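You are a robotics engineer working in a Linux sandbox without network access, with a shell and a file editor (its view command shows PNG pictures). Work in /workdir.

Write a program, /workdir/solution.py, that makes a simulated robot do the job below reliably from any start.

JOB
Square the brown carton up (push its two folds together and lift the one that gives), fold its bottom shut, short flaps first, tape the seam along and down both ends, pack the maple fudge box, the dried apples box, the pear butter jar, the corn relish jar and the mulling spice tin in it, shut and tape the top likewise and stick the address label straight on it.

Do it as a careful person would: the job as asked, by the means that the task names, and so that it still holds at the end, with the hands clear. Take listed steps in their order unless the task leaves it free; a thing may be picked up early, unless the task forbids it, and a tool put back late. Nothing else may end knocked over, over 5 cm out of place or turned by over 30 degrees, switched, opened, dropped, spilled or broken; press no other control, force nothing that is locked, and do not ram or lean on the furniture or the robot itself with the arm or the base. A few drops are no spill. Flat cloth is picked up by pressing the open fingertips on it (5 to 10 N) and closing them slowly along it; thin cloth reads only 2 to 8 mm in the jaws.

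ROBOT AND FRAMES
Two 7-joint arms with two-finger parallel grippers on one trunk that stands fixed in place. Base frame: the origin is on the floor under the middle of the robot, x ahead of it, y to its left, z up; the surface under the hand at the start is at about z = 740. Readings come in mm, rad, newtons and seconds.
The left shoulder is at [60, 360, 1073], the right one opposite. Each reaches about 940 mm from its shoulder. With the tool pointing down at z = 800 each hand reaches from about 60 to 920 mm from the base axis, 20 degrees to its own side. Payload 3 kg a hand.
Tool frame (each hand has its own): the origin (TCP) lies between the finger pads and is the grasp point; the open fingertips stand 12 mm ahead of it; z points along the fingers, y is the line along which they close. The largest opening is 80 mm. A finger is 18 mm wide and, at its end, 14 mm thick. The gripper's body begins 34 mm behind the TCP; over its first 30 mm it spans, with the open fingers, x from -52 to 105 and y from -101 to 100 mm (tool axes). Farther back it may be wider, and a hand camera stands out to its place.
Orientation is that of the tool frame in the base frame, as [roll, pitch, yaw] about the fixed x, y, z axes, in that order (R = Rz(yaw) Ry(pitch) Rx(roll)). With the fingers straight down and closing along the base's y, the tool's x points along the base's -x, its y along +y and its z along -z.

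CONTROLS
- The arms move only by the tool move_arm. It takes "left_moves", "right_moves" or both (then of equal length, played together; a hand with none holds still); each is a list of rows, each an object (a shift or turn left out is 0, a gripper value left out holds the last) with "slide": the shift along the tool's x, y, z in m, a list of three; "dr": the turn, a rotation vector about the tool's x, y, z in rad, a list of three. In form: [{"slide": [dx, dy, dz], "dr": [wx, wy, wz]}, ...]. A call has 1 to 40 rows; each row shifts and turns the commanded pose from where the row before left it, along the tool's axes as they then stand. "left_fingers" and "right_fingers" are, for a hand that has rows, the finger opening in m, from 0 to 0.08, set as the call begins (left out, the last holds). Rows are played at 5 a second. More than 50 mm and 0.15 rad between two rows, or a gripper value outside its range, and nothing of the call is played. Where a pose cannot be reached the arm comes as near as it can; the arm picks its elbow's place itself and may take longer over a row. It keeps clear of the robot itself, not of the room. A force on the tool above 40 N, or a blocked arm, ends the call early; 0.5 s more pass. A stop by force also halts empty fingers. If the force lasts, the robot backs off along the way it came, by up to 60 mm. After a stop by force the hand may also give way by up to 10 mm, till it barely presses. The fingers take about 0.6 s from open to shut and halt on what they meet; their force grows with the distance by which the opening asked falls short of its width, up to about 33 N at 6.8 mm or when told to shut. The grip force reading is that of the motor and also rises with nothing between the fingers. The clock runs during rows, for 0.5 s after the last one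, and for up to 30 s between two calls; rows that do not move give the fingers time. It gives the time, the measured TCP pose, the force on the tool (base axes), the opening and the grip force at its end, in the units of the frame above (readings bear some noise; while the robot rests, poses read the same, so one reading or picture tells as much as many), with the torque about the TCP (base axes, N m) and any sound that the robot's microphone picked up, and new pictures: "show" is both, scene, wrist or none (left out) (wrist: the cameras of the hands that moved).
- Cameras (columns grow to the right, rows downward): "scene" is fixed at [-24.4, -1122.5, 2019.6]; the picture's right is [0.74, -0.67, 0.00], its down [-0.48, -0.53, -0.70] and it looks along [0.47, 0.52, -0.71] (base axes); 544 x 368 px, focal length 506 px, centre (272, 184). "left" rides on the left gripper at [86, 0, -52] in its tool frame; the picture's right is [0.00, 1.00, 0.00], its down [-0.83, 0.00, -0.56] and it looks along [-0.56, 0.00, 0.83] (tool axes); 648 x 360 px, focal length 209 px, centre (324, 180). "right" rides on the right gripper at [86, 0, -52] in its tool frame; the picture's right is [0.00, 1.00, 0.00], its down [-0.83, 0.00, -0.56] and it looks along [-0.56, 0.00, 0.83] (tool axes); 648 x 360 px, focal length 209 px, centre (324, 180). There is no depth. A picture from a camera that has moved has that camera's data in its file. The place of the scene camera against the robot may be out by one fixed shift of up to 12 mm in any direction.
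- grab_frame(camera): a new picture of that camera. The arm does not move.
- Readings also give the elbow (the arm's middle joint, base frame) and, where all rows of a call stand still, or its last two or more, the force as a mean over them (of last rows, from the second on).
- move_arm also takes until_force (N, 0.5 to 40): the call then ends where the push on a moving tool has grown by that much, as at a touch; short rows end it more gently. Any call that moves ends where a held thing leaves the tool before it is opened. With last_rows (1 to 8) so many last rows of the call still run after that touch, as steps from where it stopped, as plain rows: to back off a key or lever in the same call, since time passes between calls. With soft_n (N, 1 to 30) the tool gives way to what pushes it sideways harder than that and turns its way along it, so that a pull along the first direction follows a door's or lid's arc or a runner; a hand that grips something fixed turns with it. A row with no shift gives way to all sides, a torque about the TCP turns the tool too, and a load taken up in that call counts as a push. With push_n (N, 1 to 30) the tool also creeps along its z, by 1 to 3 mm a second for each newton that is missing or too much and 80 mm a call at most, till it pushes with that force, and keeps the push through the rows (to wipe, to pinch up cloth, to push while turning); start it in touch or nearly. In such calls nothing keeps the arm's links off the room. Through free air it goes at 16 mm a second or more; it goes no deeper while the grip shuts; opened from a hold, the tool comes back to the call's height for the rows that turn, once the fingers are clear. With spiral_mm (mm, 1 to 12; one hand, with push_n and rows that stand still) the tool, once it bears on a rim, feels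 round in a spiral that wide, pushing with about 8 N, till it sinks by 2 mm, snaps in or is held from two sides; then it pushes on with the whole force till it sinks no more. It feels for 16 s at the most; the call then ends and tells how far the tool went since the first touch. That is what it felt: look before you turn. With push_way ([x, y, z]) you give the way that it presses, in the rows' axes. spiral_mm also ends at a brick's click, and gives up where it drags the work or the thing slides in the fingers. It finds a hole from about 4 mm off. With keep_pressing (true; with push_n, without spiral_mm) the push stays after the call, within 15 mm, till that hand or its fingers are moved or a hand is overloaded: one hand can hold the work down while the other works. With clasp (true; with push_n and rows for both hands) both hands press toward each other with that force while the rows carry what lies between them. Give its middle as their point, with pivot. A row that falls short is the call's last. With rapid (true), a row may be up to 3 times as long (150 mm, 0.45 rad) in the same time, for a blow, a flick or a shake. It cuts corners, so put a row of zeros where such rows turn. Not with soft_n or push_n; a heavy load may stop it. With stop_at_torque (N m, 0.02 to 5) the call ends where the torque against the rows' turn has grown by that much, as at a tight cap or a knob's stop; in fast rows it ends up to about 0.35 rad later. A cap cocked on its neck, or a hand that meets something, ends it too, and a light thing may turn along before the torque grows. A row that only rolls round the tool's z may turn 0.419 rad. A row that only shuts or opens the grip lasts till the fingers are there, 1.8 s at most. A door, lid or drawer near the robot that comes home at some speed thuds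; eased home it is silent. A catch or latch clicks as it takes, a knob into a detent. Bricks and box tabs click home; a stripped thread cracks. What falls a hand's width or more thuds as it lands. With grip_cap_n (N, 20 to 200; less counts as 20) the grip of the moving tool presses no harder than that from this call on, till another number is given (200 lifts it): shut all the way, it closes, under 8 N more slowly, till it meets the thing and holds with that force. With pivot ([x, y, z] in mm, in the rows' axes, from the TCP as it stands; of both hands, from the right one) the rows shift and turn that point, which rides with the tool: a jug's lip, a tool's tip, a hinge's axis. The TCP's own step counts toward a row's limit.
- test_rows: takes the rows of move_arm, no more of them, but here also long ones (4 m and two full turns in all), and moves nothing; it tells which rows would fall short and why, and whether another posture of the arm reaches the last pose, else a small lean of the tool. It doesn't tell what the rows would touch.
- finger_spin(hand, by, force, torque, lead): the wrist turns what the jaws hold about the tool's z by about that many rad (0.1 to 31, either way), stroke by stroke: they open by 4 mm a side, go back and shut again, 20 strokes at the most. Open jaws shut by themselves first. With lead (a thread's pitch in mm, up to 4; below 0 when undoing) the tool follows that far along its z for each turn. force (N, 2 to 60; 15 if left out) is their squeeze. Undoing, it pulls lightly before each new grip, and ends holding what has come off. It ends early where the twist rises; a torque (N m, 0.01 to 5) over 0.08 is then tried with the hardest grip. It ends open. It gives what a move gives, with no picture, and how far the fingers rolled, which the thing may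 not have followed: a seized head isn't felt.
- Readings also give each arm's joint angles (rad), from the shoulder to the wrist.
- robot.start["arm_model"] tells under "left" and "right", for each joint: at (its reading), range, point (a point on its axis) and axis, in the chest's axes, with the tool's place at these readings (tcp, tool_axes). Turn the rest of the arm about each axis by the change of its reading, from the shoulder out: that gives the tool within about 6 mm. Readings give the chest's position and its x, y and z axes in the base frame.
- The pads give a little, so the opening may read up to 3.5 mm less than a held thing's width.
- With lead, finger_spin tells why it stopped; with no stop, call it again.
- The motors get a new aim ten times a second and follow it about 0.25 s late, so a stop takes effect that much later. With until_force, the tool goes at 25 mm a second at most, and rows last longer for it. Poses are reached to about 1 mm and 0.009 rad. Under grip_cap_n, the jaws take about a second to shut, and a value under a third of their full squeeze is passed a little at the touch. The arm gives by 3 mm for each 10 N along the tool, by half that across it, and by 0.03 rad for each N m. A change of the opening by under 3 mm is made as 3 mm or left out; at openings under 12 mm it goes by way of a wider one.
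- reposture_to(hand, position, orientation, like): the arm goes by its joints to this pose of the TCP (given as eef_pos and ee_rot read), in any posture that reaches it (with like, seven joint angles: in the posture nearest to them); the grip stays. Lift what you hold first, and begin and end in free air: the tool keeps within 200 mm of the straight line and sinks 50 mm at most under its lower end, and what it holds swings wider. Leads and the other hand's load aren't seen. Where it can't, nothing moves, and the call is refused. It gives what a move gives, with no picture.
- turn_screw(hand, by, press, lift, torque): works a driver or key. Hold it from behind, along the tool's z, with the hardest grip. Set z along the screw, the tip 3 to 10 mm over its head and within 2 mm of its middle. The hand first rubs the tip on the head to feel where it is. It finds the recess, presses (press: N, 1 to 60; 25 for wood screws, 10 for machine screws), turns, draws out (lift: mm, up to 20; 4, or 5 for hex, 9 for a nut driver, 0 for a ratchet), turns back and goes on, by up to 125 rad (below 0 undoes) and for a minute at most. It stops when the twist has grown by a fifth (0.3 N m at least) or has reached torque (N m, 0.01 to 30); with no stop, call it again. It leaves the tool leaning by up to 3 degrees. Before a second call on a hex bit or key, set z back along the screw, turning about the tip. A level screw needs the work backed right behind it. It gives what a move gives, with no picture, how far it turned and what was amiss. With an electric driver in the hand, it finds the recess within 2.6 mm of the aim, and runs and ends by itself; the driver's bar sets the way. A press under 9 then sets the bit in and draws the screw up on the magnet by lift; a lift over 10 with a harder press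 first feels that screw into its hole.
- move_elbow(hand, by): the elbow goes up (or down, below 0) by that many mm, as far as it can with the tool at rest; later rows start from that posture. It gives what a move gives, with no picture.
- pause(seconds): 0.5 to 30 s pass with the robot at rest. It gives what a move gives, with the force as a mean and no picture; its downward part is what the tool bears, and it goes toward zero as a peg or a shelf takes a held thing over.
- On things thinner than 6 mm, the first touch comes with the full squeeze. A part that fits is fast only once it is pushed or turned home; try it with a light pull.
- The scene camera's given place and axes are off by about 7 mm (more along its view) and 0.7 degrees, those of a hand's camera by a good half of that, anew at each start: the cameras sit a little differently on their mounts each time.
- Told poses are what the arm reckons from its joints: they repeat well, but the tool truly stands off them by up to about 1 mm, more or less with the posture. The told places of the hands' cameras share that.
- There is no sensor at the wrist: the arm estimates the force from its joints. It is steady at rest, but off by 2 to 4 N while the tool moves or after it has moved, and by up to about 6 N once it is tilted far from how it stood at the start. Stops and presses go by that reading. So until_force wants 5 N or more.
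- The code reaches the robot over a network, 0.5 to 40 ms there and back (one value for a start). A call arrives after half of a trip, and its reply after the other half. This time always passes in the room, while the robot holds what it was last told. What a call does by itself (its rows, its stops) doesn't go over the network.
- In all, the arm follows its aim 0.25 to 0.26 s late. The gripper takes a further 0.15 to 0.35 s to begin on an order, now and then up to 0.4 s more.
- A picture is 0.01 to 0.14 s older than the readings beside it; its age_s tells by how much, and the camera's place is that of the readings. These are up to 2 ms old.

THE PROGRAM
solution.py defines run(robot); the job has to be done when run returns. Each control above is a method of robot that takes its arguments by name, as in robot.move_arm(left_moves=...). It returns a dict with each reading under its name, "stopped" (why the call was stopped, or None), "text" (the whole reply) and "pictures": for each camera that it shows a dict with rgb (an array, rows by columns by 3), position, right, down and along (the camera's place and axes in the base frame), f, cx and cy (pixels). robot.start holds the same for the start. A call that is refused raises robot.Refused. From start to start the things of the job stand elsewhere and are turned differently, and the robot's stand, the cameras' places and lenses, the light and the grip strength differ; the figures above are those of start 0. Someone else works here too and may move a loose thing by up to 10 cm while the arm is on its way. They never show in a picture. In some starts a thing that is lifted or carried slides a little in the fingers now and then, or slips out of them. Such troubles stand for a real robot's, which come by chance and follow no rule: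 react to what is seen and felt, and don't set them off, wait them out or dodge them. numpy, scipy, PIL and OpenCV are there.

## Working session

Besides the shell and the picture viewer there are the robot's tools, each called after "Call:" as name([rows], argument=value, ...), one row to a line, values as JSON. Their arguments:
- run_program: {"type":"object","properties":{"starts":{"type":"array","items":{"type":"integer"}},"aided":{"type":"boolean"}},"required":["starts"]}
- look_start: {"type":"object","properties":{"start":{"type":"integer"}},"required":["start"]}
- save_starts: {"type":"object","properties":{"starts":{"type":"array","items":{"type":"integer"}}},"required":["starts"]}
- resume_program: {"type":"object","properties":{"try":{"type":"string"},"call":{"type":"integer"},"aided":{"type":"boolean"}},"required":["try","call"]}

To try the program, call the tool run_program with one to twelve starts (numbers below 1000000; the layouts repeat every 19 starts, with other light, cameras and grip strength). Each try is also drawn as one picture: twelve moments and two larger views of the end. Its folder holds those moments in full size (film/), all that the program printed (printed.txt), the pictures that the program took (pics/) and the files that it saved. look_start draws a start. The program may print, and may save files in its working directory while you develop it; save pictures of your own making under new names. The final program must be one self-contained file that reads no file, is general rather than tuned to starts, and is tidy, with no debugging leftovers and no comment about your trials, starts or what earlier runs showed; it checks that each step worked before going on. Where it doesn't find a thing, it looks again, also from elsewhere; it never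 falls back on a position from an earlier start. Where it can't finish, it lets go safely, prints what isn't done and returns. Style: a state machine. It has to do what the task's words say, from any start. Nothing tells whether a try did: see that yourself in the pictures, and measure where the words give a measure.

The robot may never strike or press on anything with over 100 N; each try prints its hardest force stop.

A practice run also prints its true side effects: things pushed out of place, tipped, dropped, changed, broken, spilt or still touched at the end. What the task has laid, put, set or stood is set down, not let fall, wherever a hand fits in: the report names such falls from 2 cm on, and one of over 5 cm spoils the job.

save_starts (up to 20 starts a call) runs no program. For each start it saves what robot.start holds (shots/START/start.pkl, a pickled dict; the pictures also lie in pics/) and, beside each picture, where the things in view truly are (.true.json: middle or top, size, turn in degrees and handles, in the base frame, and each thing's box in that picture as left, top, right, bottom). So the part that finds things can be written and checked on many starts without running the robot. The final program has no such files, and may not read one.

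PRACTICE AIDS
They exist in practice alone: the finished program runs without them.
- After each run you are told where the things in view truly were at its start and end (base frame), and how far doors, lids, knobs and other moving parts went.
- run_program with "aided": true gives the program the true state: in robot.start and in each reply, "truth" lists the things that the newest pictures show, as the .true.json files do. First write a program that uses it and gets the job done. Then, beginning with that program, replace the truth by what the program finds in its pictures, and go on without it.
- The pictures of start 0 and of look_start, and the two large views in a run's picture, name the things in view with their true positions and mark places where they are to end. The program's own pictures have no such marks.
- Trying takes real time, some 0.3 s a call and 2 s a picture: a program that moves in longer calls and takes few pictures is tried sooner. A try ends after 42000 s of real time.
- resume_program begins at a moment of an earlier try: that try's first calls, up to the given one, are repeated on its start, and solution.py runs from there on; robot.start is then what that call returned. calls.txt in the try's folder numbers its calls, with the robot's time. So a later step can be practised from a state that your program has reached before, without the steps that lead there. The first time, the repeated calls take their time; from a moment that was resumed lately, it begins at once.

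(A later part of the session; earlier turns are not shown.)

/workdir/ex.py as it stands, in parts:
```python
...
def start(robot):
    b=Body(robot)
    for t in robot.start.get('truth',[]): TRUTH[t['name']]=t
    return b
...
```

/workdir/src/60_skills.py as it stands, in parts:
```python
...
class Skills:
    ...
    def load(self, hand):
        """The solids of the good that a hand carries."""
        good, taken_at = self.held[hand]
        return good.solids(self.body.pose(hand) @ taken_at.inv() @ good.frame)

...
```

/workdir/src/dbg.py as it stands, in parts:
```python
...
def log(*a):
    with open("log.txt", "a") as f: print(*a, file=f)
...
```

```bash
cd /workdir && cat > lg.sh <<'E'
#!/bin/bash
# lg.sh run from-pattern to-pattern [width]
awk "!f&&/$2/{f=1;print;next} f{print} f&&/$3/{exit}" /workdir/runs/$1*/log.txt | sed 's/ t=[0-9]*//; s/  */ /g; s/\[ /[/g; s/ \]/]/g; s/heard: //; s/(the readings.*//; s/; the commanded.*//' | awk '/^ > roll/{sub(/ > roll/,">");printf "%s",$0;next} {printf "\n%s",$0}' | cut -c1-${4:-150}; echo
E
./lg.sh 067_start46 "== tape" "== recover" | grep -v " L\[" | sed 's/ e\[[^]]*\]//; s/R\[[^]]*\]//' | head -48;  ./lg.sh 067_start48 "== square" "== recover"
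```

```text
== tape #157
 #158  F[-1. -0.1 -5.9] w22.0 
 #159  F[3.2 -0.2 -4.8] w22.0 
 #160  F[3.4 -0.5 -4.4] w22.0 > [-140 -52 -22] lag [0.7 -2.9]
 #161  F[3.5 -1.8 -5.] w22.0 > [-124. -52. -22.] lag [-1.3 -0.5]
 #162  F[2.7 -1.5 -5.4] w22.0 > [-121. -52. -22.] lag [-0.2 -0.]
 #163  F[5.5 -1.4 -4.9] w22.0 > [-118. -52. -22.] lag [2.9 0.7]
 #164  F[7. -1.2 -5.3] w22.1 > [-115. -52. -22.] lag [4.2 1.]
 #165  F[6.9 -1.6 -4.7] w22.3 rip> [-112. -52. -22.] lag [4.4 0.7]
 #166  F[7.4 -2. -5.4] w22.6 > [-109. -52. -22.] lag [4.4 1.6]
 #167  F[8.8 -2. -4.9] w22.7 > [-106. -52. -22.] lag [5.2 0.9]
 #168  F[8.4 -2.6 -5.8] w23.2 > [-103. -52. -22.] lag [4.9 0.9]
 #169  F[8.5 -2.3 -5.9] w23.3 > [-100. -52. -22.] lag [5.5 1.]
 #170  F[8.4 -0.7 -5.7] w23.6 rip, rip> [-96.5 2. -22.] lag [6.3 1.6]
 #171  F[7.8 -1.4 -5.6] w23.6 > [-96.5 6. -22.] lag [6.3 1.3]
 #172  F[7.1 -1.4 -2.5] w23.6 rip> [-96.5 10. -22.] lag [4. -1.8]
 #173  F[5.3 -0.7 -3.7] w23.6 > [-96.5 14. -22.] lag [1.9 -1.2]
 #174  F[2. -0.7 -5.4] w22.0 > [-86.5 20. -10.] lag [-0.4 -0.6]
 #175  F[1.9 -0.6 -2.5] w22.0 > [-86.5 14. -10.] lag [-1.8 -2.2]
 #176  F[4.2 -0.9 2.] w22.0 snap, rip, rip> [11.8 6.7 -10.] lag [-2.5 -2.3]
 #181  F[3.6 -0.1 1.6] w22.1 rip, rip> [53.8 6.7 0.] lag [-2.7 -1.5]
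 #182  F[4. -1.6 5.4] w22.0 rip, rip> [78.8 5.6 8.] lag [0.3 -2.8]
 #183  F[3.7 -0.9 3.9] w22.0 rip> [98.8 5.3 14.] lag [1.1 -3.2]
 #184  F[3.4 -0.3 -5.8] w22.0 > [115.8 5.2 20.] lag [-2.8 0.]
 #185  F[2.4 -1.1 -3.8] w22.0 > [137.8 -12. 55.] lag [-1.3 -0.8]
 #186  F[1.6 -1.4 -4.4] w22.0 > [131.8 -12. 55.] lag [-1.9 -1.1]
 #187  F[1.2 -0.7 -4.8] w22.0 > [128.8 -12. 55.] lag [-1.2 -1.2]
 #188  F[2.2 -0.9 -4.7] w22.0 > [125.8 -12. 55.] lag [-1.9 0.1]
 #189  F[1.5 -0.7 -5.1] w22.0 > [122.8 -12. 55.] lag [-1.8 -0.8]
 #190  F[1.1 -0.5 -4.6] w22.0 > [119.8 -12. 55.] lag [-2. -0.9]
 #191  F[1.1 0.3 -4.1] w22.0 > [116.8 -12. 55.] lag [-2.7 0.5]
 #192  F[-0.4 1.2 -3.5] w22.2 > [113.8 -12. 55.] lag [-3.6 1.1]
 #193  F[0.1 1.3 -3.7] w22.6 > [110.8 -12. 55.] lag [-3.7 1.5]
 #194  F[-0.1 1.1 -4.] w22.7 > [107.8 -12. 55.] lag [-4. 2.3]
 #195  F[-0.8 1.1 -5.4] w23.0 > [105.5 -56. 55.] lag [-4.2 1.9]
 #196  F[-2. 0.8 -4.9] w23.2 snap> [105.5 -56. 44.] lag [-3.3 0.8]
 (156 s)
== stow_gun #196
 #197  F[-0.9 0.4 -6.1] w23.2 
 #198  F[3.4 -0.9 -4.7] w22.1 rip, snap
 #199  F[0.1 -1.6 -4.1] w22.1 
 #200  F[0. -0.2 -3.8] w22.0 
 #201  F[0.7 -2.2 -1.7] w22.0 
 #202  F[1.1 0. 2.] w49.9 
 #203  F[-1.1 0. -0.9] w50.0 
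 #204  F[0.4 -0.3 -1.3] w50.0 
 >#205 see_gun [703.8 -751.7] 11.5 true [2.1 -0.7 29.] yaw+0 tilt0 sc0.78 0.8s

== square #102
 #103 L[643 2 822] e[0.8 -0.3 0.4] F[-0.8 -0.1 1.4] w59.4 R[634 -409 823] e[0.8 0.6 0.9] F[-1.7 -0.3 -0.7] w59.9 
 >#105 see_lying [639.1 -131.2] -91.1 op3 true [-2.2 -1.1 2.] yaw+0 tilt0 kw178 lw2 rw2 sc0.41 2.7s
 #106 L[642 -1 758] e[0.3 0.9 -0.5] F[-1.1 -0.8 1.8] w59.4 R[634 -411 758] e[0. -0.6 -0.3] F[-0.6 0.7 0.7] w59.9 
 #107 L[647 -1 753] e[5.5 13.4 2.4] F[-0.9 24.4 11.5] w59.4 R[634 -379 754] e[-0.5 -14.1 0.] F[-1.8 -29.6 1.5] w59.9 
 #108 L[647 1 754] e[5.6 13.5 2.4] F[1.8 23. 8.1] w59.4 R[634 -372 792] e[-0.9 -9.3 -0.8] F[-0.7 -20.7 3.2] w60.2 
 #109 L[643 -5 755] e[1.2 2.4 -1.3] F[1.6 4.2 1.2] w59.6 R[636 -283 889] e[-0.3 -0.3 -1.1] F[-1.4 -1.6 0.5] w60.2 
 #110 L[642 -8 754] e[0.7 2. -0.2] F[0.5 3.1 1.] w59.6 R[635 -376 805] e[0.1 -2. -0.9] F[-0.9 -4.3 0.5] w59.9 
 #111 L[642 13 891] e[-0.3 0.4 -1.2] F[-0.6 -0.3 -1.] w59.4 R[633 -420 891] e[-0.8 0.2 -1.4] F[-0.3 0.9 -2.] w59.9 
 >#113 see_lying [635.5 -124.9] -90.4 op25 true [-0.8 -0.5 2.] yaw-1 tilt0 kw155 lw24 rw24 sc0.37 5.8s
 (70 s)
== stand #113
 #114 L[636 20 910] e[0.1 0.5 -1.5] F[-0.8 0.2 0.2] w59.4 R[634 -413 891] e[0. 0.5 -1.4] F[-1.9 0.1 -0.3] w59.9 
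 #115 L[459 -159 743] e[-0.4 -0.3 0.8] F[-5.7 0.5 5.3] w27.4 
 >#117 see_lying [636.3 -129.1] -90.7 op26 true - fb0 kw155 lw24 rw24 sc0.54 3.2s
 #118 L[515 -163 742] e[-0.1 -0.4 -0.2] F[-6.2 -0.8 6.4] w27.4 
 #119 L[515 -163 742] e[-0.2 -0.5 -0.1] F[-6.3 -0.7 6.5] w3.4 
 #120 R[632 -395 811] e[-0.8 -0.3 -0.2] F[-1.4 0.8 -1.7] w59.9 
 #121 R[634 -312 888] e[0.5 -2.2 7.2] F[-5.1 -5.2 11.5] w59.4 
 #122 R[632 -440 961] e[-0.7 -0.5 -0.2] F[-2.4 0.7 -1.1] w59.9 
 >#123 see_lying [635.8 -118.7] -92.7 op57 true [10.3 0.7 2.] yaw-0 tilt0 ft1 kw121 lw58 rw58 sc0.43 3.3s
 (49 s)
== recover #123
```

```bash
cd /workdir && for d in runs/05[78]_* runs/062_* runs/067_*; do echo $(basename $d) $(awk '/== stand/{f=1} /== bottom_short|== recover|== give_up/{if(f)exit} f' $d/log.txt | grep -B2 see_lying | tail -3 | sed 's/ t=[0-9]*//; s/  */ /g' | awk 'NR==1{print} NR==3{sub(/.*true/,"");print}' | cut -c1-75) $(grep -A12 "== bottom_short" $d/log.txt | grep see_carton | head -1 | grep -o "sk[0-9]*\|lw[0-9]*"); done 2>/dev/null | awk 'NF>2'; python3 -c "
import pickle,numpy as np
S=pickle.load(open('shots/0/start.pkl','rb')); print(np.degrees(S['arm_model']['right']['range']).round().tolist())"; rm -f v/a.png; ls runs/067_start46/pics/*left.png | sed 's/.*\///' | tr '\n' ' '
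```

```text
058_start15 #95 R[ 629 -296 880] e[-0.4 0.3 -0.5] F[-0.3 1.1 1.8] w59.9 - fb0 ft0 kw107 lw72 rw72 sc0.43 2.2s sk70 lw70
058_start9 #78 R[ 633 -300 880] e[ 0.2 1.3 -0.5] F[0.5 1.9 0.9] w60.0 - kw108 lw71 rw71 sc0.42 2.1s sk69 lw69
062_start40 #85 R[ 625 -300 879] e[-0.2 1.1 -1.8] F[-1.2 -0.1 1.3] w60.1 - fb0 ft0 kw108 lw71 rw71 sc0.49 2.3s sk70 lw69
062_start42 #104 R[ 636 -300 879] e[-0.1 0.3 -1.7] F[ 0.8 -0.2 -2.2] w59.6 - kw108 lw71 rw71 sc0.47 2.2s sk70 lw69
062_start44 #100 R[ 620 -304 881] e[-0.7 -0.9 -0.2] F[-0.3 1.6 1.5] w59.8 - fb0 ft0 kt-1 kw108 lt1 lw71 rw71 sc0.47 2.1s sk68 lw68
062_start46 #115 R[ 639 -304 880] e[ 0.4 0.3 -1.2] F[ 0.4 0.3 -1.8] w60.0 [-3.6 1.4 2. ] yaw-0 tilt0 ft0 kw108 lw71 rw71 sc0.45 2.1s sk69 lw69
062_start48 #121 R[ 635 -307 880] e[ 0.1 1. -1. ] F[-0.8 0.7 -0.3] w59.9 - ft0 kw108 lw71 rw71 sc0.47 2.1s sk69 lw69
062_start50 #119 R[ 632 -301 881] e[-0.3 0.9 -0.3] F[-0.5 1.4 1.1] w59.9 - ft0 kw108 lw71 rw71 sc0.50 2.2s sk69 lw69
067_start42 #98 R[ 633 -302 881] e[-1. 0.6 -0. ] F[ 0.2 -0.4 -0.1] w59.9 - kw109 lw70 rw70 sc0.53 3.1s sk69 lw69
067_start46 #97 R[ 641 -307 880] e[ 0.1 0.2 -0.4] F[0.6 0. 0.3] w60.0 [17.3 -0.9 2. ] yaw-0 tilt0 ft0 kw109 lw70 rw70 sc0.50 3.3s sk68 lw68
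067_start48 #121 R[ 634 -312 888] e[ 0.5 -2.2 7.2] F[-5.1 -5.2 11.5] w59.4 [10.3 0.7 2. ] yaw-0 tilt0 ft1 kw121 lw58 rw58 sc0.43 3.3s sk68 lw68
[[-164.0, 164.0], [-99.0, 99.0], [-164.0, 164.0], [6.0, 174.0], [-164.0, 164.0], [-33.0, 179.0], [-209.0, 119.0]]
000_left.png 002_left.png 006_left.png 010_left.png 017_left.png 028_left.png 031_left.png 043_left.png 045_left.png 057_left.png 059_left.png 071_left.png 073_left.png 084_left.png 101_left.png 112_left.png 117_left.png 136_left.png 140_left.png 147_left.png 152_left.png 161_left.png 165_left.png 178_left.png 250_left.png 257_left.png 260_left.png 263_left.png 267_left.png 270_left.png 281_left.png 351_left.png 358_left.png 362_left.png 365_left.png 368_left.png 371_left.png 382_left.png 389_left.png 392_left.png 395_left.png 399_left.png 402_left.png 412_left.png 420_left.png 423_left.png 426_left.png 429_left.png 432_left.png 443_left.png 450_left.png 453_left.png 456_left.png 460_left.png 463_left.png 473_left.png 481_left.png 484_left.png 487_left.png 490_left.png 493_left.png 504_left.png 511_left.png 514_left.png 517_left.png 520_left.png 523_left.png 539_left.png 
```

```bash
cd /workdir; wc -l src/*.py; cat mk.sh lg.sh; ls runs | tail -8
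```

```text
   161 src/10_geom.py
   322 src/30_vision.py
   311 src/40_things.py
   176 src/45_body.py
   216 src/50_plan.py
   412 src/60_skills.py
   567 src/70_job.py
   103 src/dbg.py
  2268 total
#!/bin/bash
# mk.sh [stop states, comma separated | -] [checkpoint file | -] [extra file]
cd /workdir; cat src/[0-9]*.py src/dbg.py > solution.py
[ -n "$1" ] && [ "$1" != "-" ] && echo "STOP_AT = '$1'.split(',')" >> solution.py
if [ -n "$2" ] && [ "$2" != "-" ]; then f=$(ls $2 | head -1); n=$(basename $f | cut -d_ -f2); echo "CHECKPOINT = ($n, '$(base64 -w0 $f)')" >> solution.py; echo "resume $(basename $(dirname $f)) call $n"; fi
[ -n "$3" ] && cat $3 >> solution.py
python3 -c "import ast;ast.parse(open('solution.py').read())"
#!/bin/bash
# lg.sh run from-pattern to-pattern [width]
awk "!f&&/$2/{f=1;print;next} f{print} f&&/$3/{exit}" /workdir/runs/$1*/log.txt | sed 's/ t=[0-9]*//; s/  */ /g; s/\[ /[/g; s/ \]/]/g; s/heard: //; s/(the readings.*//; s/; the commanded.*//' | awk '/^ > roll/{sub(/ > roll/,">");printf "%s",$0;next} {printf "\n%s",$0}' | cut -c1-${4:-150}; echo
062_start50
063_start42
064_start42
065_start42
066_start40
067_start42
067_start46
067_start48
```

```bash
cd /workdir; cat src/45_body.py src/50_plan.py
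```

```text
# ---------------------------------------------------------------- the robot

REST = {LEFT: Pose((520, 330, 1060), down(0)), RIGHT: Pose((540, -480, 1060), down(0))}
REST_JOINTS = np.radians([0, 0, 0, 130, 0, 50, 0])
MIDDLE_YAW = {LEFT: -75.0, RIGHT: 50.0}
YAW_RANGE = 150.0


class Trouble(Exception):
    """A step did not work as planned."""


class Body:
    """The two arms, moved along poses given in the base frame."""

    def __init__(self, robot):
        self.robot = robot
        self.state = robot.start
        self.aim = {hand: self.pose(hand) for hand in HANDS}
        chest = Pose(robot.start["chest position"])
        self.chain = {hand: Chain(robot.start["arm_model"][hand], chest) for hand in HANDS}

    def pose(self, hand):
        R = Rotation.from_euler("xyz", self.state[hand + "_ee_rot"]).as_matrix()
        return Pose(self.state[hand + "_eef_pos"], R)

    def force(self, hand):
        return np.array(self.state[hand + "_contact_force"])

    def width(self, hand):
        return self.state[hand + "_width"]

    def joints(self, hand):
        return np.array(self.state[hand + "_joint angles"])

    def heard(self, sound):
        return any(line.startswith("heard") and sound in line for line in self.state["text"].split("\n"))

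    def reaches(self, hand, pose):
        if abs(wrap(look_yaw(pose) - MIDDLE_YAW[hand])) > YAW_RANGE:
            return False
        return self.chain[hand].solve(pose, REST_JOINTS) is not None

    def solids(self, hand):
        """The gripper, then the wrist and the forearm."""
        tool = self.pose(hand)
        points = self.chain[hand].forward(self.joints(hand))[1]
        forearm = points[3] - points[5]
        return hand_solids(self.width(hand), tool) + [
            drum(0, 0, 55, -270, -100, tool),
            drum(0, 0, 70, -70, np.linalg.norm(forearm), Pose(points[5], axes(forearm, EZ)))]

    def settle(self, *hands):
        """In free air, takes the measured poses as the commanded ones."""
        for hand in hands:
            self.aim[hand] = self.pose(hand)

    def play(self, tracks, fingers=None, **options):
        """Plays one pose a row for each hand; gives False if a touch that was asked for ended it."""
        count = len(next(iter(tracks.values())))
        for first in range(0, count, 40):
            call = dict(options)
            for hand, poses in tracks.items():
                steps = [a.inv() @ b for a, b in zip([self.aim[hand]] + poses[first:], poses[first:first + 40])]
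                call[hand + "_moves"] = [{"slide": (step.p / 1000).tolist(),
                                          "dr": Rotation.from_matrix(step.R).as_rotvec().tolist()}
                                         for step in steps]
                self.aim[hand] = poses[first + len(steps) - 1]
                if fingers and hand in fingers and first == 0:
                    call[hand + "_fingers"] = fingers[hand] / 1000
            self.state = self.robot.move_arm(**call)
            short = "short by" in self.state["text"]
            if short or self.state["stopped"]:
                self.settle(*tracks)
                if short or "until_force" not in options:
                    raise Trouble("a move was cut short: %s" % (self.state["stopped"] or "out of reach"))
                return False
        return True

    def follow(self, paths, step=40.0, swing=8.0, **options):
        """Moves hands through equally many waypoints, by step mm and swing degrees a row at most."""
        tracks = {hand: [] for hand in paths}
        last = {hand: self.aim[hand] for hand in paths}
        for waypoints in zip(*paths.values()):
            gaps = [last[hand].gap(pose) for hand, pose in zip(paths, waypoints)]
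            rows = max(1, *(math.ceil(max(mm / step, deg / swing) - 1e-6) for mm, deg in gaps))
            for hand, pose in zip(paths, waypoints):
                tracks[hand] += [last[hand].toward(pose, (i + 1) / rows) for i in range(rows)]
                last[hand] = pose
        return self.play(tracks, **options)

    def together(self, keys, **options):
        """Moves both hands through a list of {hand: pose}."""
        return self.follow({hand: [key[hand] for key in keys] for hand in HANDS}, **options)

    def go(self, hand, *poses, opening=None, **options):
        fingers = None if opening is None else {hand: opening}
        return self.follow({hand: poses}, fingers=fingers, **options)

    def shift(self, hand, by, **options):
        return self.go(hand, self.aim[hand].moved(by), **options)

    def route(self, hand, pose, height):
        """Waypoints up to a height, over and down to a pose, the wrist turning the way it can."""
        start = self.aim[hand]
        first = start.raised(max(start.p[2], height))
        last = pose.raised(max(pose.p[2], height))
        a, b = (wrap(look_yaw(end) - MIDDLE_YAW[hand]) for end in (start, pose))
        halfway = first.swung(first.p, EZ, (b - a) / 2).toward(last.swung(last.p, EZ, (a - b) / 2), 0.5)
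        return [first, halfway, last, pose]

    def travel(self, poses, height, **options):
        """Takes one or both hands through free air to these poses."""
        self.follow({hand: self.route(hand, pose, height) for hand, pose in poses.items()}, **options)
        self.settle(*poses)

    def rest(self, hand, pose=None):
        """Goes by the joints to the usual posture, from free air."""
        pose = pose or REST[hand]
        like = self.chain[hand].solve(pose, REST_JOINTS)
        self.state = self.robot.reposture_to(
            hand=hand, position=pose.p.tolist(), like=(REST_JOINTS if like is None else like).tolist(),
            orientation=Rotation.from_matrix(pose.R).as_euler("xyz").tolist())
        self.settle(hand)

    def grip(self, hand, opening, **options):
        """Sets the opening with the hand at rest, and gives the width that results."""
        self.play({hand: [self.aim[hand]] * 3}, {hand: opening}, **options)
        return self.width(hand)


def look_yaw(pose):
    """The yaw that a hand faces, as down() takes it."""
    return yaw_of(pose.R[:, 1]) - 90


class Eyes:
    """The hands' cameras, corrected for their mounts and their colour casts."""

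    def __init__(self, body):
        self.body = body
        self.mount = {hand: Pose() for hand in HANDS}
        self.gain = {hand: np.ones(3) for hand in HANDS}

    def shoot(self, hand):
        picture = self.body.robot.grab_frame(camera=hand)["pictures"][hand]
        other = RIGHT if hand == LEFT else LEFT
        return hand, picture, self.body.solids(hand)[:8] + self.body.solids(other)

    def develop(self, shot):
        hand, picture, robot_parts = shot
        view = View(picture, self.mount[hand], self.gain[hand])
        view.cover(robot_parts)
        return view

    def look(self, *hands, hidden=()):
        views = [self.develop(self.shoot(hand)) for hand in hands]
        for view in views:
            view.cover(hidden)
        return views

    def calibrate(self, shots, tools):
        """Takes shots of the table, each with its tool pose and opening; tells whether it worked."""
        views = [self.develop(shot) for shot in shots]
        mounts = find_mounts([(shot[0], view, *tool) for shot, view, tool in zip(shots, views, tools)])
        if mounts is None:
            return False
        grid = table_grid(np.arange(600, 900, 6), np.arange(-600, 280, 6), TABLE)
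        for hand in HANDS:
            wood = np.vstack([view.read(view.rgb, grid)[view.read(view.free, grid) > 0]
                              for shot, view in zip(shots, views) if shot[0] == hand])
            self.mount[hand] = self.mount[hand] @ mounts[hand]
            self.gain[hand] = self.gain[hand] * WOOD / np.median(wood, 0)
        return True


# ---------------------------------------------------------------- planning

FIRST_YAW, WORK_YAW = 125.0, 163.0
OVERHANG = 34.0
PACK_DEPTH = 10.0
SPARE_OPENING = 15.0


def flat_solids(frame):
    return [block((-106, -131, 0), (256, 131, 14), frame)]


def flat_room(frame):
    """The room that the lying carton and the fingers at its folds take."""
    return [block((-108, -132, 0), (258, 132, 160), frame), block((-135, -50, 0), (290, 50, 60), frame),
            block((-190, -105, 50), (-108, 105, 160), frame), block((-245, -18, 15), (-108, 18, 160), frame)]


def work_room(frame):
    """The room that the standing carton, its open flaps, the clasping hands and the gun take."""
    return [drum(0, 0, 136, 0, 270, frame), block((-104, -156, 45), (104, 156, 135), frame),
            block((-103, -195, 76), (103, 195, 200), frame), block((-18, -225, 0), (18, 225, 80), frame),
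            block((-205, -32, 45), (-100, 32, 200), frame)]


def open_carton(frame):
    """The carton as it stands while it is packed."""
    carton = Carton(frame, 90)
    carton.upper, carton.lower = [-78, 0, -78, 0], SHUT
    return carton.solids(frame)


def choose_site(room, feeder, xs, ys, yaw):
    """The site nearest to the first x and y whose room is clear of the feeder."""
    sites = [level(x, y, TABLE, yaw) for x in xs for y in ys]
    return min(sites, key=lambda site: abs(site.p[0] - xs[0]) + abs(site.p[1] - ys[0])
               - 8 * clearance(room(site), feeder, 12.0))


def drag_path(start, goal, obstacles):
    """Frames that take the flat carton to its site, as clear of other things as can be."""
    def path_by(shares):
        shift = (goal.p - start.p) * (*shares[:2], 0)
        return [start, level(*(start.p + shift), start.yaw + shares[2] * wrap(goal.yaw - start.yaw)), goal]

    def cost(path):
        frames = [a.toward(b, t) for a, b in zip(path, path[1:]) for t in (0.1, 0.3, 0.5, 0.7, 1)]
        gaps = [clearance(flat_solids(frame), obstacles, 25.0) for frame in frames]
        return sum((25 - gap) ** 2 for gap in gaps) + sum(a.gap(b)[0] for a, b in zip(path, path[1:]))

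    return min((path_by(shares) for shares in itertools.product((0.5, 0, 1), repeat=3)), key=cost)[1:]


Grasp = collections.namedtuple("Grasp", "yaw pitch roll depth")


def grasp_pose(good, frame, grasp):
    """The tool pose that takes a good standing at a frame, the fingers some depth down its sides."""
    R = turn(heading(grasp.yaw), grasp.roll) @ down(grasp.yaw, grasp.pitch)
    return tips_at(frame.at(0, 0, good.shape.height - grasp.depth / 2), R, inset=grasp.depth / 2)


def grasp_room(good, pose, obstacles):
    """The clearance of the open hand as it comes down to a grasp."""
    opening = good.shape.width + SPARE_OPENING
    return min(clearance(hand_solids(opening, pose.moved(EZ * up)), obstacles, 12.0) for up in (0, 35))


def find_grasp(body, hand, good, frame, obstacles, facing, pitches, rolls, depths):
    """The plainest grasp of a good that is clear of the obstacles and in reach, or None."""
    def awkwardness(grasp):
        return abs(wrap(grasp.yaw - facing)) / 8 + abs(grasp.pitch) + 2 * abs(grasp.roll) - 2 * grasp.depth

    yaws = facing + np.arange(0, 360, 15) if good.shape.kind == "drum" else (frame.yaw, frame.yaw + 180)
    options = sorted(itertools.starmap(Grasp, itertools.product(yaws, pitches, rolls, depths)), key=awkwardness)
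    best, most = None, 1.5
    for grasp in options:
        pose = grasp_pose(good, frame, grasp)
        room = grasp_room(good, pose, obstacles)
        if room > most and body.reaches(hand, pose) and body.reaches(hand, pose.moved(EZ * 90)):
            best, most = grasp, room + 1
            if room > 5:
                break
    return best


def carry_height(good, start, goal, obstacles):
    """The least lift with which a hand takes a good from one tool pose to another."""
    for lift in (25.0, 62.0, 90.0):
        poses = [start.toward(goal, share).moved(EZ * lift) for share in np.linspace(0, 1, 12)]
        load = [drum(*pose.p[:2], good.shape.length * 0.6, TABLE + lift - 4, pose.p[2]) for pose in poses]
        hands = [part for pose in poses for part in hand_solids(good.shape.width, pose)]
        if clearance(load + hands, obstacles, 6.0) > 5:
            return lift
    return 200.0


# Where each good goes in the carton, in the order of packing: x, y and the pitch of the hand.
# The boxes fill one row; the round things come down beside them.
SLOTS = {"maple fudge box": (-56, 24, 14), "dried apples box": (59, 23, 12),
         "pear butter jar": (-62, -25, 14), "corn relish jar": (62, -25, 14),
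         "mulling spice tin": (-1, -21, -10)}


class Layout:
    """What stands where on the table, and where the work is done."""

    def __init__(self, body, edges, label, gun, flat, goods):
        self.body = body
        self.front, self.left = edges
        self.label, self.flat = label, flat
        self.gun = self.gun_home = gun
        self.goods = sorted(goods, key=lambda good: list(SLOTS).index(good.name))
        feeder = feeder_solids(label)
        self.flat_site = choose_site(flat_room, feeder, self.front + 131 - OVERHANG - np.arange(0, 25, 8),
                                     np.arange(-125, -200, -10), -90)
        nearest = self.front + 76
        self.work_site = choose_site(work_room, feeder, np.arange(max(nearest, 636), nearest - 1, -5),
                                     np.arange(-70, -160, -5), WORK_YAW)
        self.kept_free = flat_room(self.flat_site) + work_room(self.work_site)

    def around(self, frame, reach):
        """The part of the table within reach of a frame."""
        x, y, _ = np.clip(frame.p, (self.front, -900, 0), (950, self.left, TABLE))
        return max(x - reach, self.front), min(x + reach, 950), max(y - reach, -900), min(y + reach, self.left)

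    def obstacles(self, but=None):
        """What stands on the table, the carton aside."""
        solids = feeder_solids(self.label) + gun_solids(self.gun)
        for good in self.goods:
            if good is not but and not good.packed:
                solids += good.solids()
        return solids

    def packing_grasp(self, good, carton):
        """How the left hand takes a good when its turn to be packed has come, or None."""
        later = self.goods[self.goods.index(good) + 1:]
        obstacles = feeder_solids(self.label) + carton
        obstacles += [other.solids()[0] for other in later if not other.packed]
        return find_grasp(self.body, LEFT, good, good.frame, obstacles, WORK_YAW + 90,
                          [SLOTS[good.name][2]], [0], [PACK_DEPTH])

    def is_ready(self, good):
        """Whether a good is out of the way and can be packed from where it stands."""
        return (clearance(good.solids(), self.kept_free) > 8
                and self.packing_grasp(good, open_carton(self.work_site)) is not None)

    def would_be_ready(self, goods, moved, spot):
        moved.frame, before = spot, moved.frame
        ready = all(self.is_ready(good) for good in goods)
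        moved.frame = before
        return ready

    def parking_grasp(self, hands, good, frame, obstacles):
        """The first of these hands that can take a good and its grasp, or None."""
        for hand in hands:
            grasp = find_grasp(self.body, hand, good, frame, obstacles, -40 if hand == LEFT else 30,
                               (0, 10, 20, 30, 40), (0, -12, 12), (22, 15))
            if grasp:
                return hand, grasp
        return None

    def free_spots(self, good, obstacles, near, yaw):
        """Places with room round them for a good and the fingers, the nearest to a point first."""
        spots = [level(x, y, TABLE, yaw) for x in np.arange(self.front + good.shape.width / 2 + 20, 860, 12)
                 for y in np.arange(self.left - good.shape.length / 2 - 12, -250, -12)]
        spots.sort(key=lambda spot: np.linalg.norm((spot.p - near) * (0.6, 1, 0)))
        for side in (26, 16):
            half = vec(good.shape.length / 2 + 10, good.shape.width / 2 + side, 0)
            for spot in spots:
                if clearance([block(-half, half + (0, 0, 80), spot)], obstacles, 1.0) > 0:
                    yield spot

    def parking_move(self, good, carton):
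        """How to carry a good to where it is ready, or to the left hand: (hand, grasp, spot), or None."""
        obstacles = self.obstacles(but=good) + carton
        hand, grasp = self.parking_grasp(HANDS, good, good.frame, obstacles) or (None, None)
        if hand is None:
            return None
        if hand == LEFT:
            spots = self.free_spots(good, obstacles, self.work_site.at(40, -330, 0), WORK_YAW + 90)
            spots = (spot for spot in spots if clearance(good.solids(spot), self.kept_free) > 12)
        else:
            spots = self.free_spots(good, obstacles, vec(self.front + 120, 0, TABLE), 0)
        ready = [good] + [other for other in self.goods if not other.packed and self.is_ready(other)]
        for spot in itertools.islice(spots, 200):
            pose = grasp_pose(good, spot, grasp._replace(yaw=spot.yaw, roll=0))
            if grasp_room(good, pose, obstacles) > 5 and self.body.reaches(hand, pose):
                if hand == LEFT and self.would_be_ready(ready, good, spot):
                    return hand, grasp, spot
                if hand == RIGHT and self.parking_grasp([LEFT], good, spot, obstacles):
                    return hand, grasp, spot
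        return None

    def sliding_move(self, good, carton):
        """How to draw a good out of a tight place by its top: (hand, tool pose, shift), or None."""
        obstacles = self.obstacles(but=good) + carton
        shifts = [heading(180 + side) * mm for mm in (55, 80, 105) for side in (0, 30, -30, 60, -60)]
        for shift in shifts:
            way = [good.solids(good.frame.moved(shift * share))[0] for share in (0.5, 1)]
            if good.frame.p[0] + shift[0] > self.front + 50 and clearance(way, obstacles) > 4:
                if self.parking_grasp(HANDS, good, good.frame.moved(shift), obstacles):
                    break
        else:
            return None
        end = good.frame.R[:, 0] * -np.sign(good.frame.R[0, 0]) * (good.shape.length - good.shape.width) * 0.7
        for pitch, share, hand, side in itertools.product((0, 10, 20), (0, 0.6, 1.15), HANDS, (0, 45, -45)):
            point = good.frame.at(0, 0, good.shape.height) + end * share
            yaw = yaw_of(point - self.body.chain[hand].points[1]) + side
            pose = tips_at(point, down(yaw, pitch), edge=9 if pitch else 0)
            fingers = [part for at in (pose, pose.moved(shift)) for part in hand_solids(0, at)]
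            if clearance(fingers, obstacles) > 2.5 and self.body.reaches(hand, pose.moved(-EZ * 4)):
                return hand, pose, shift
        return None
```

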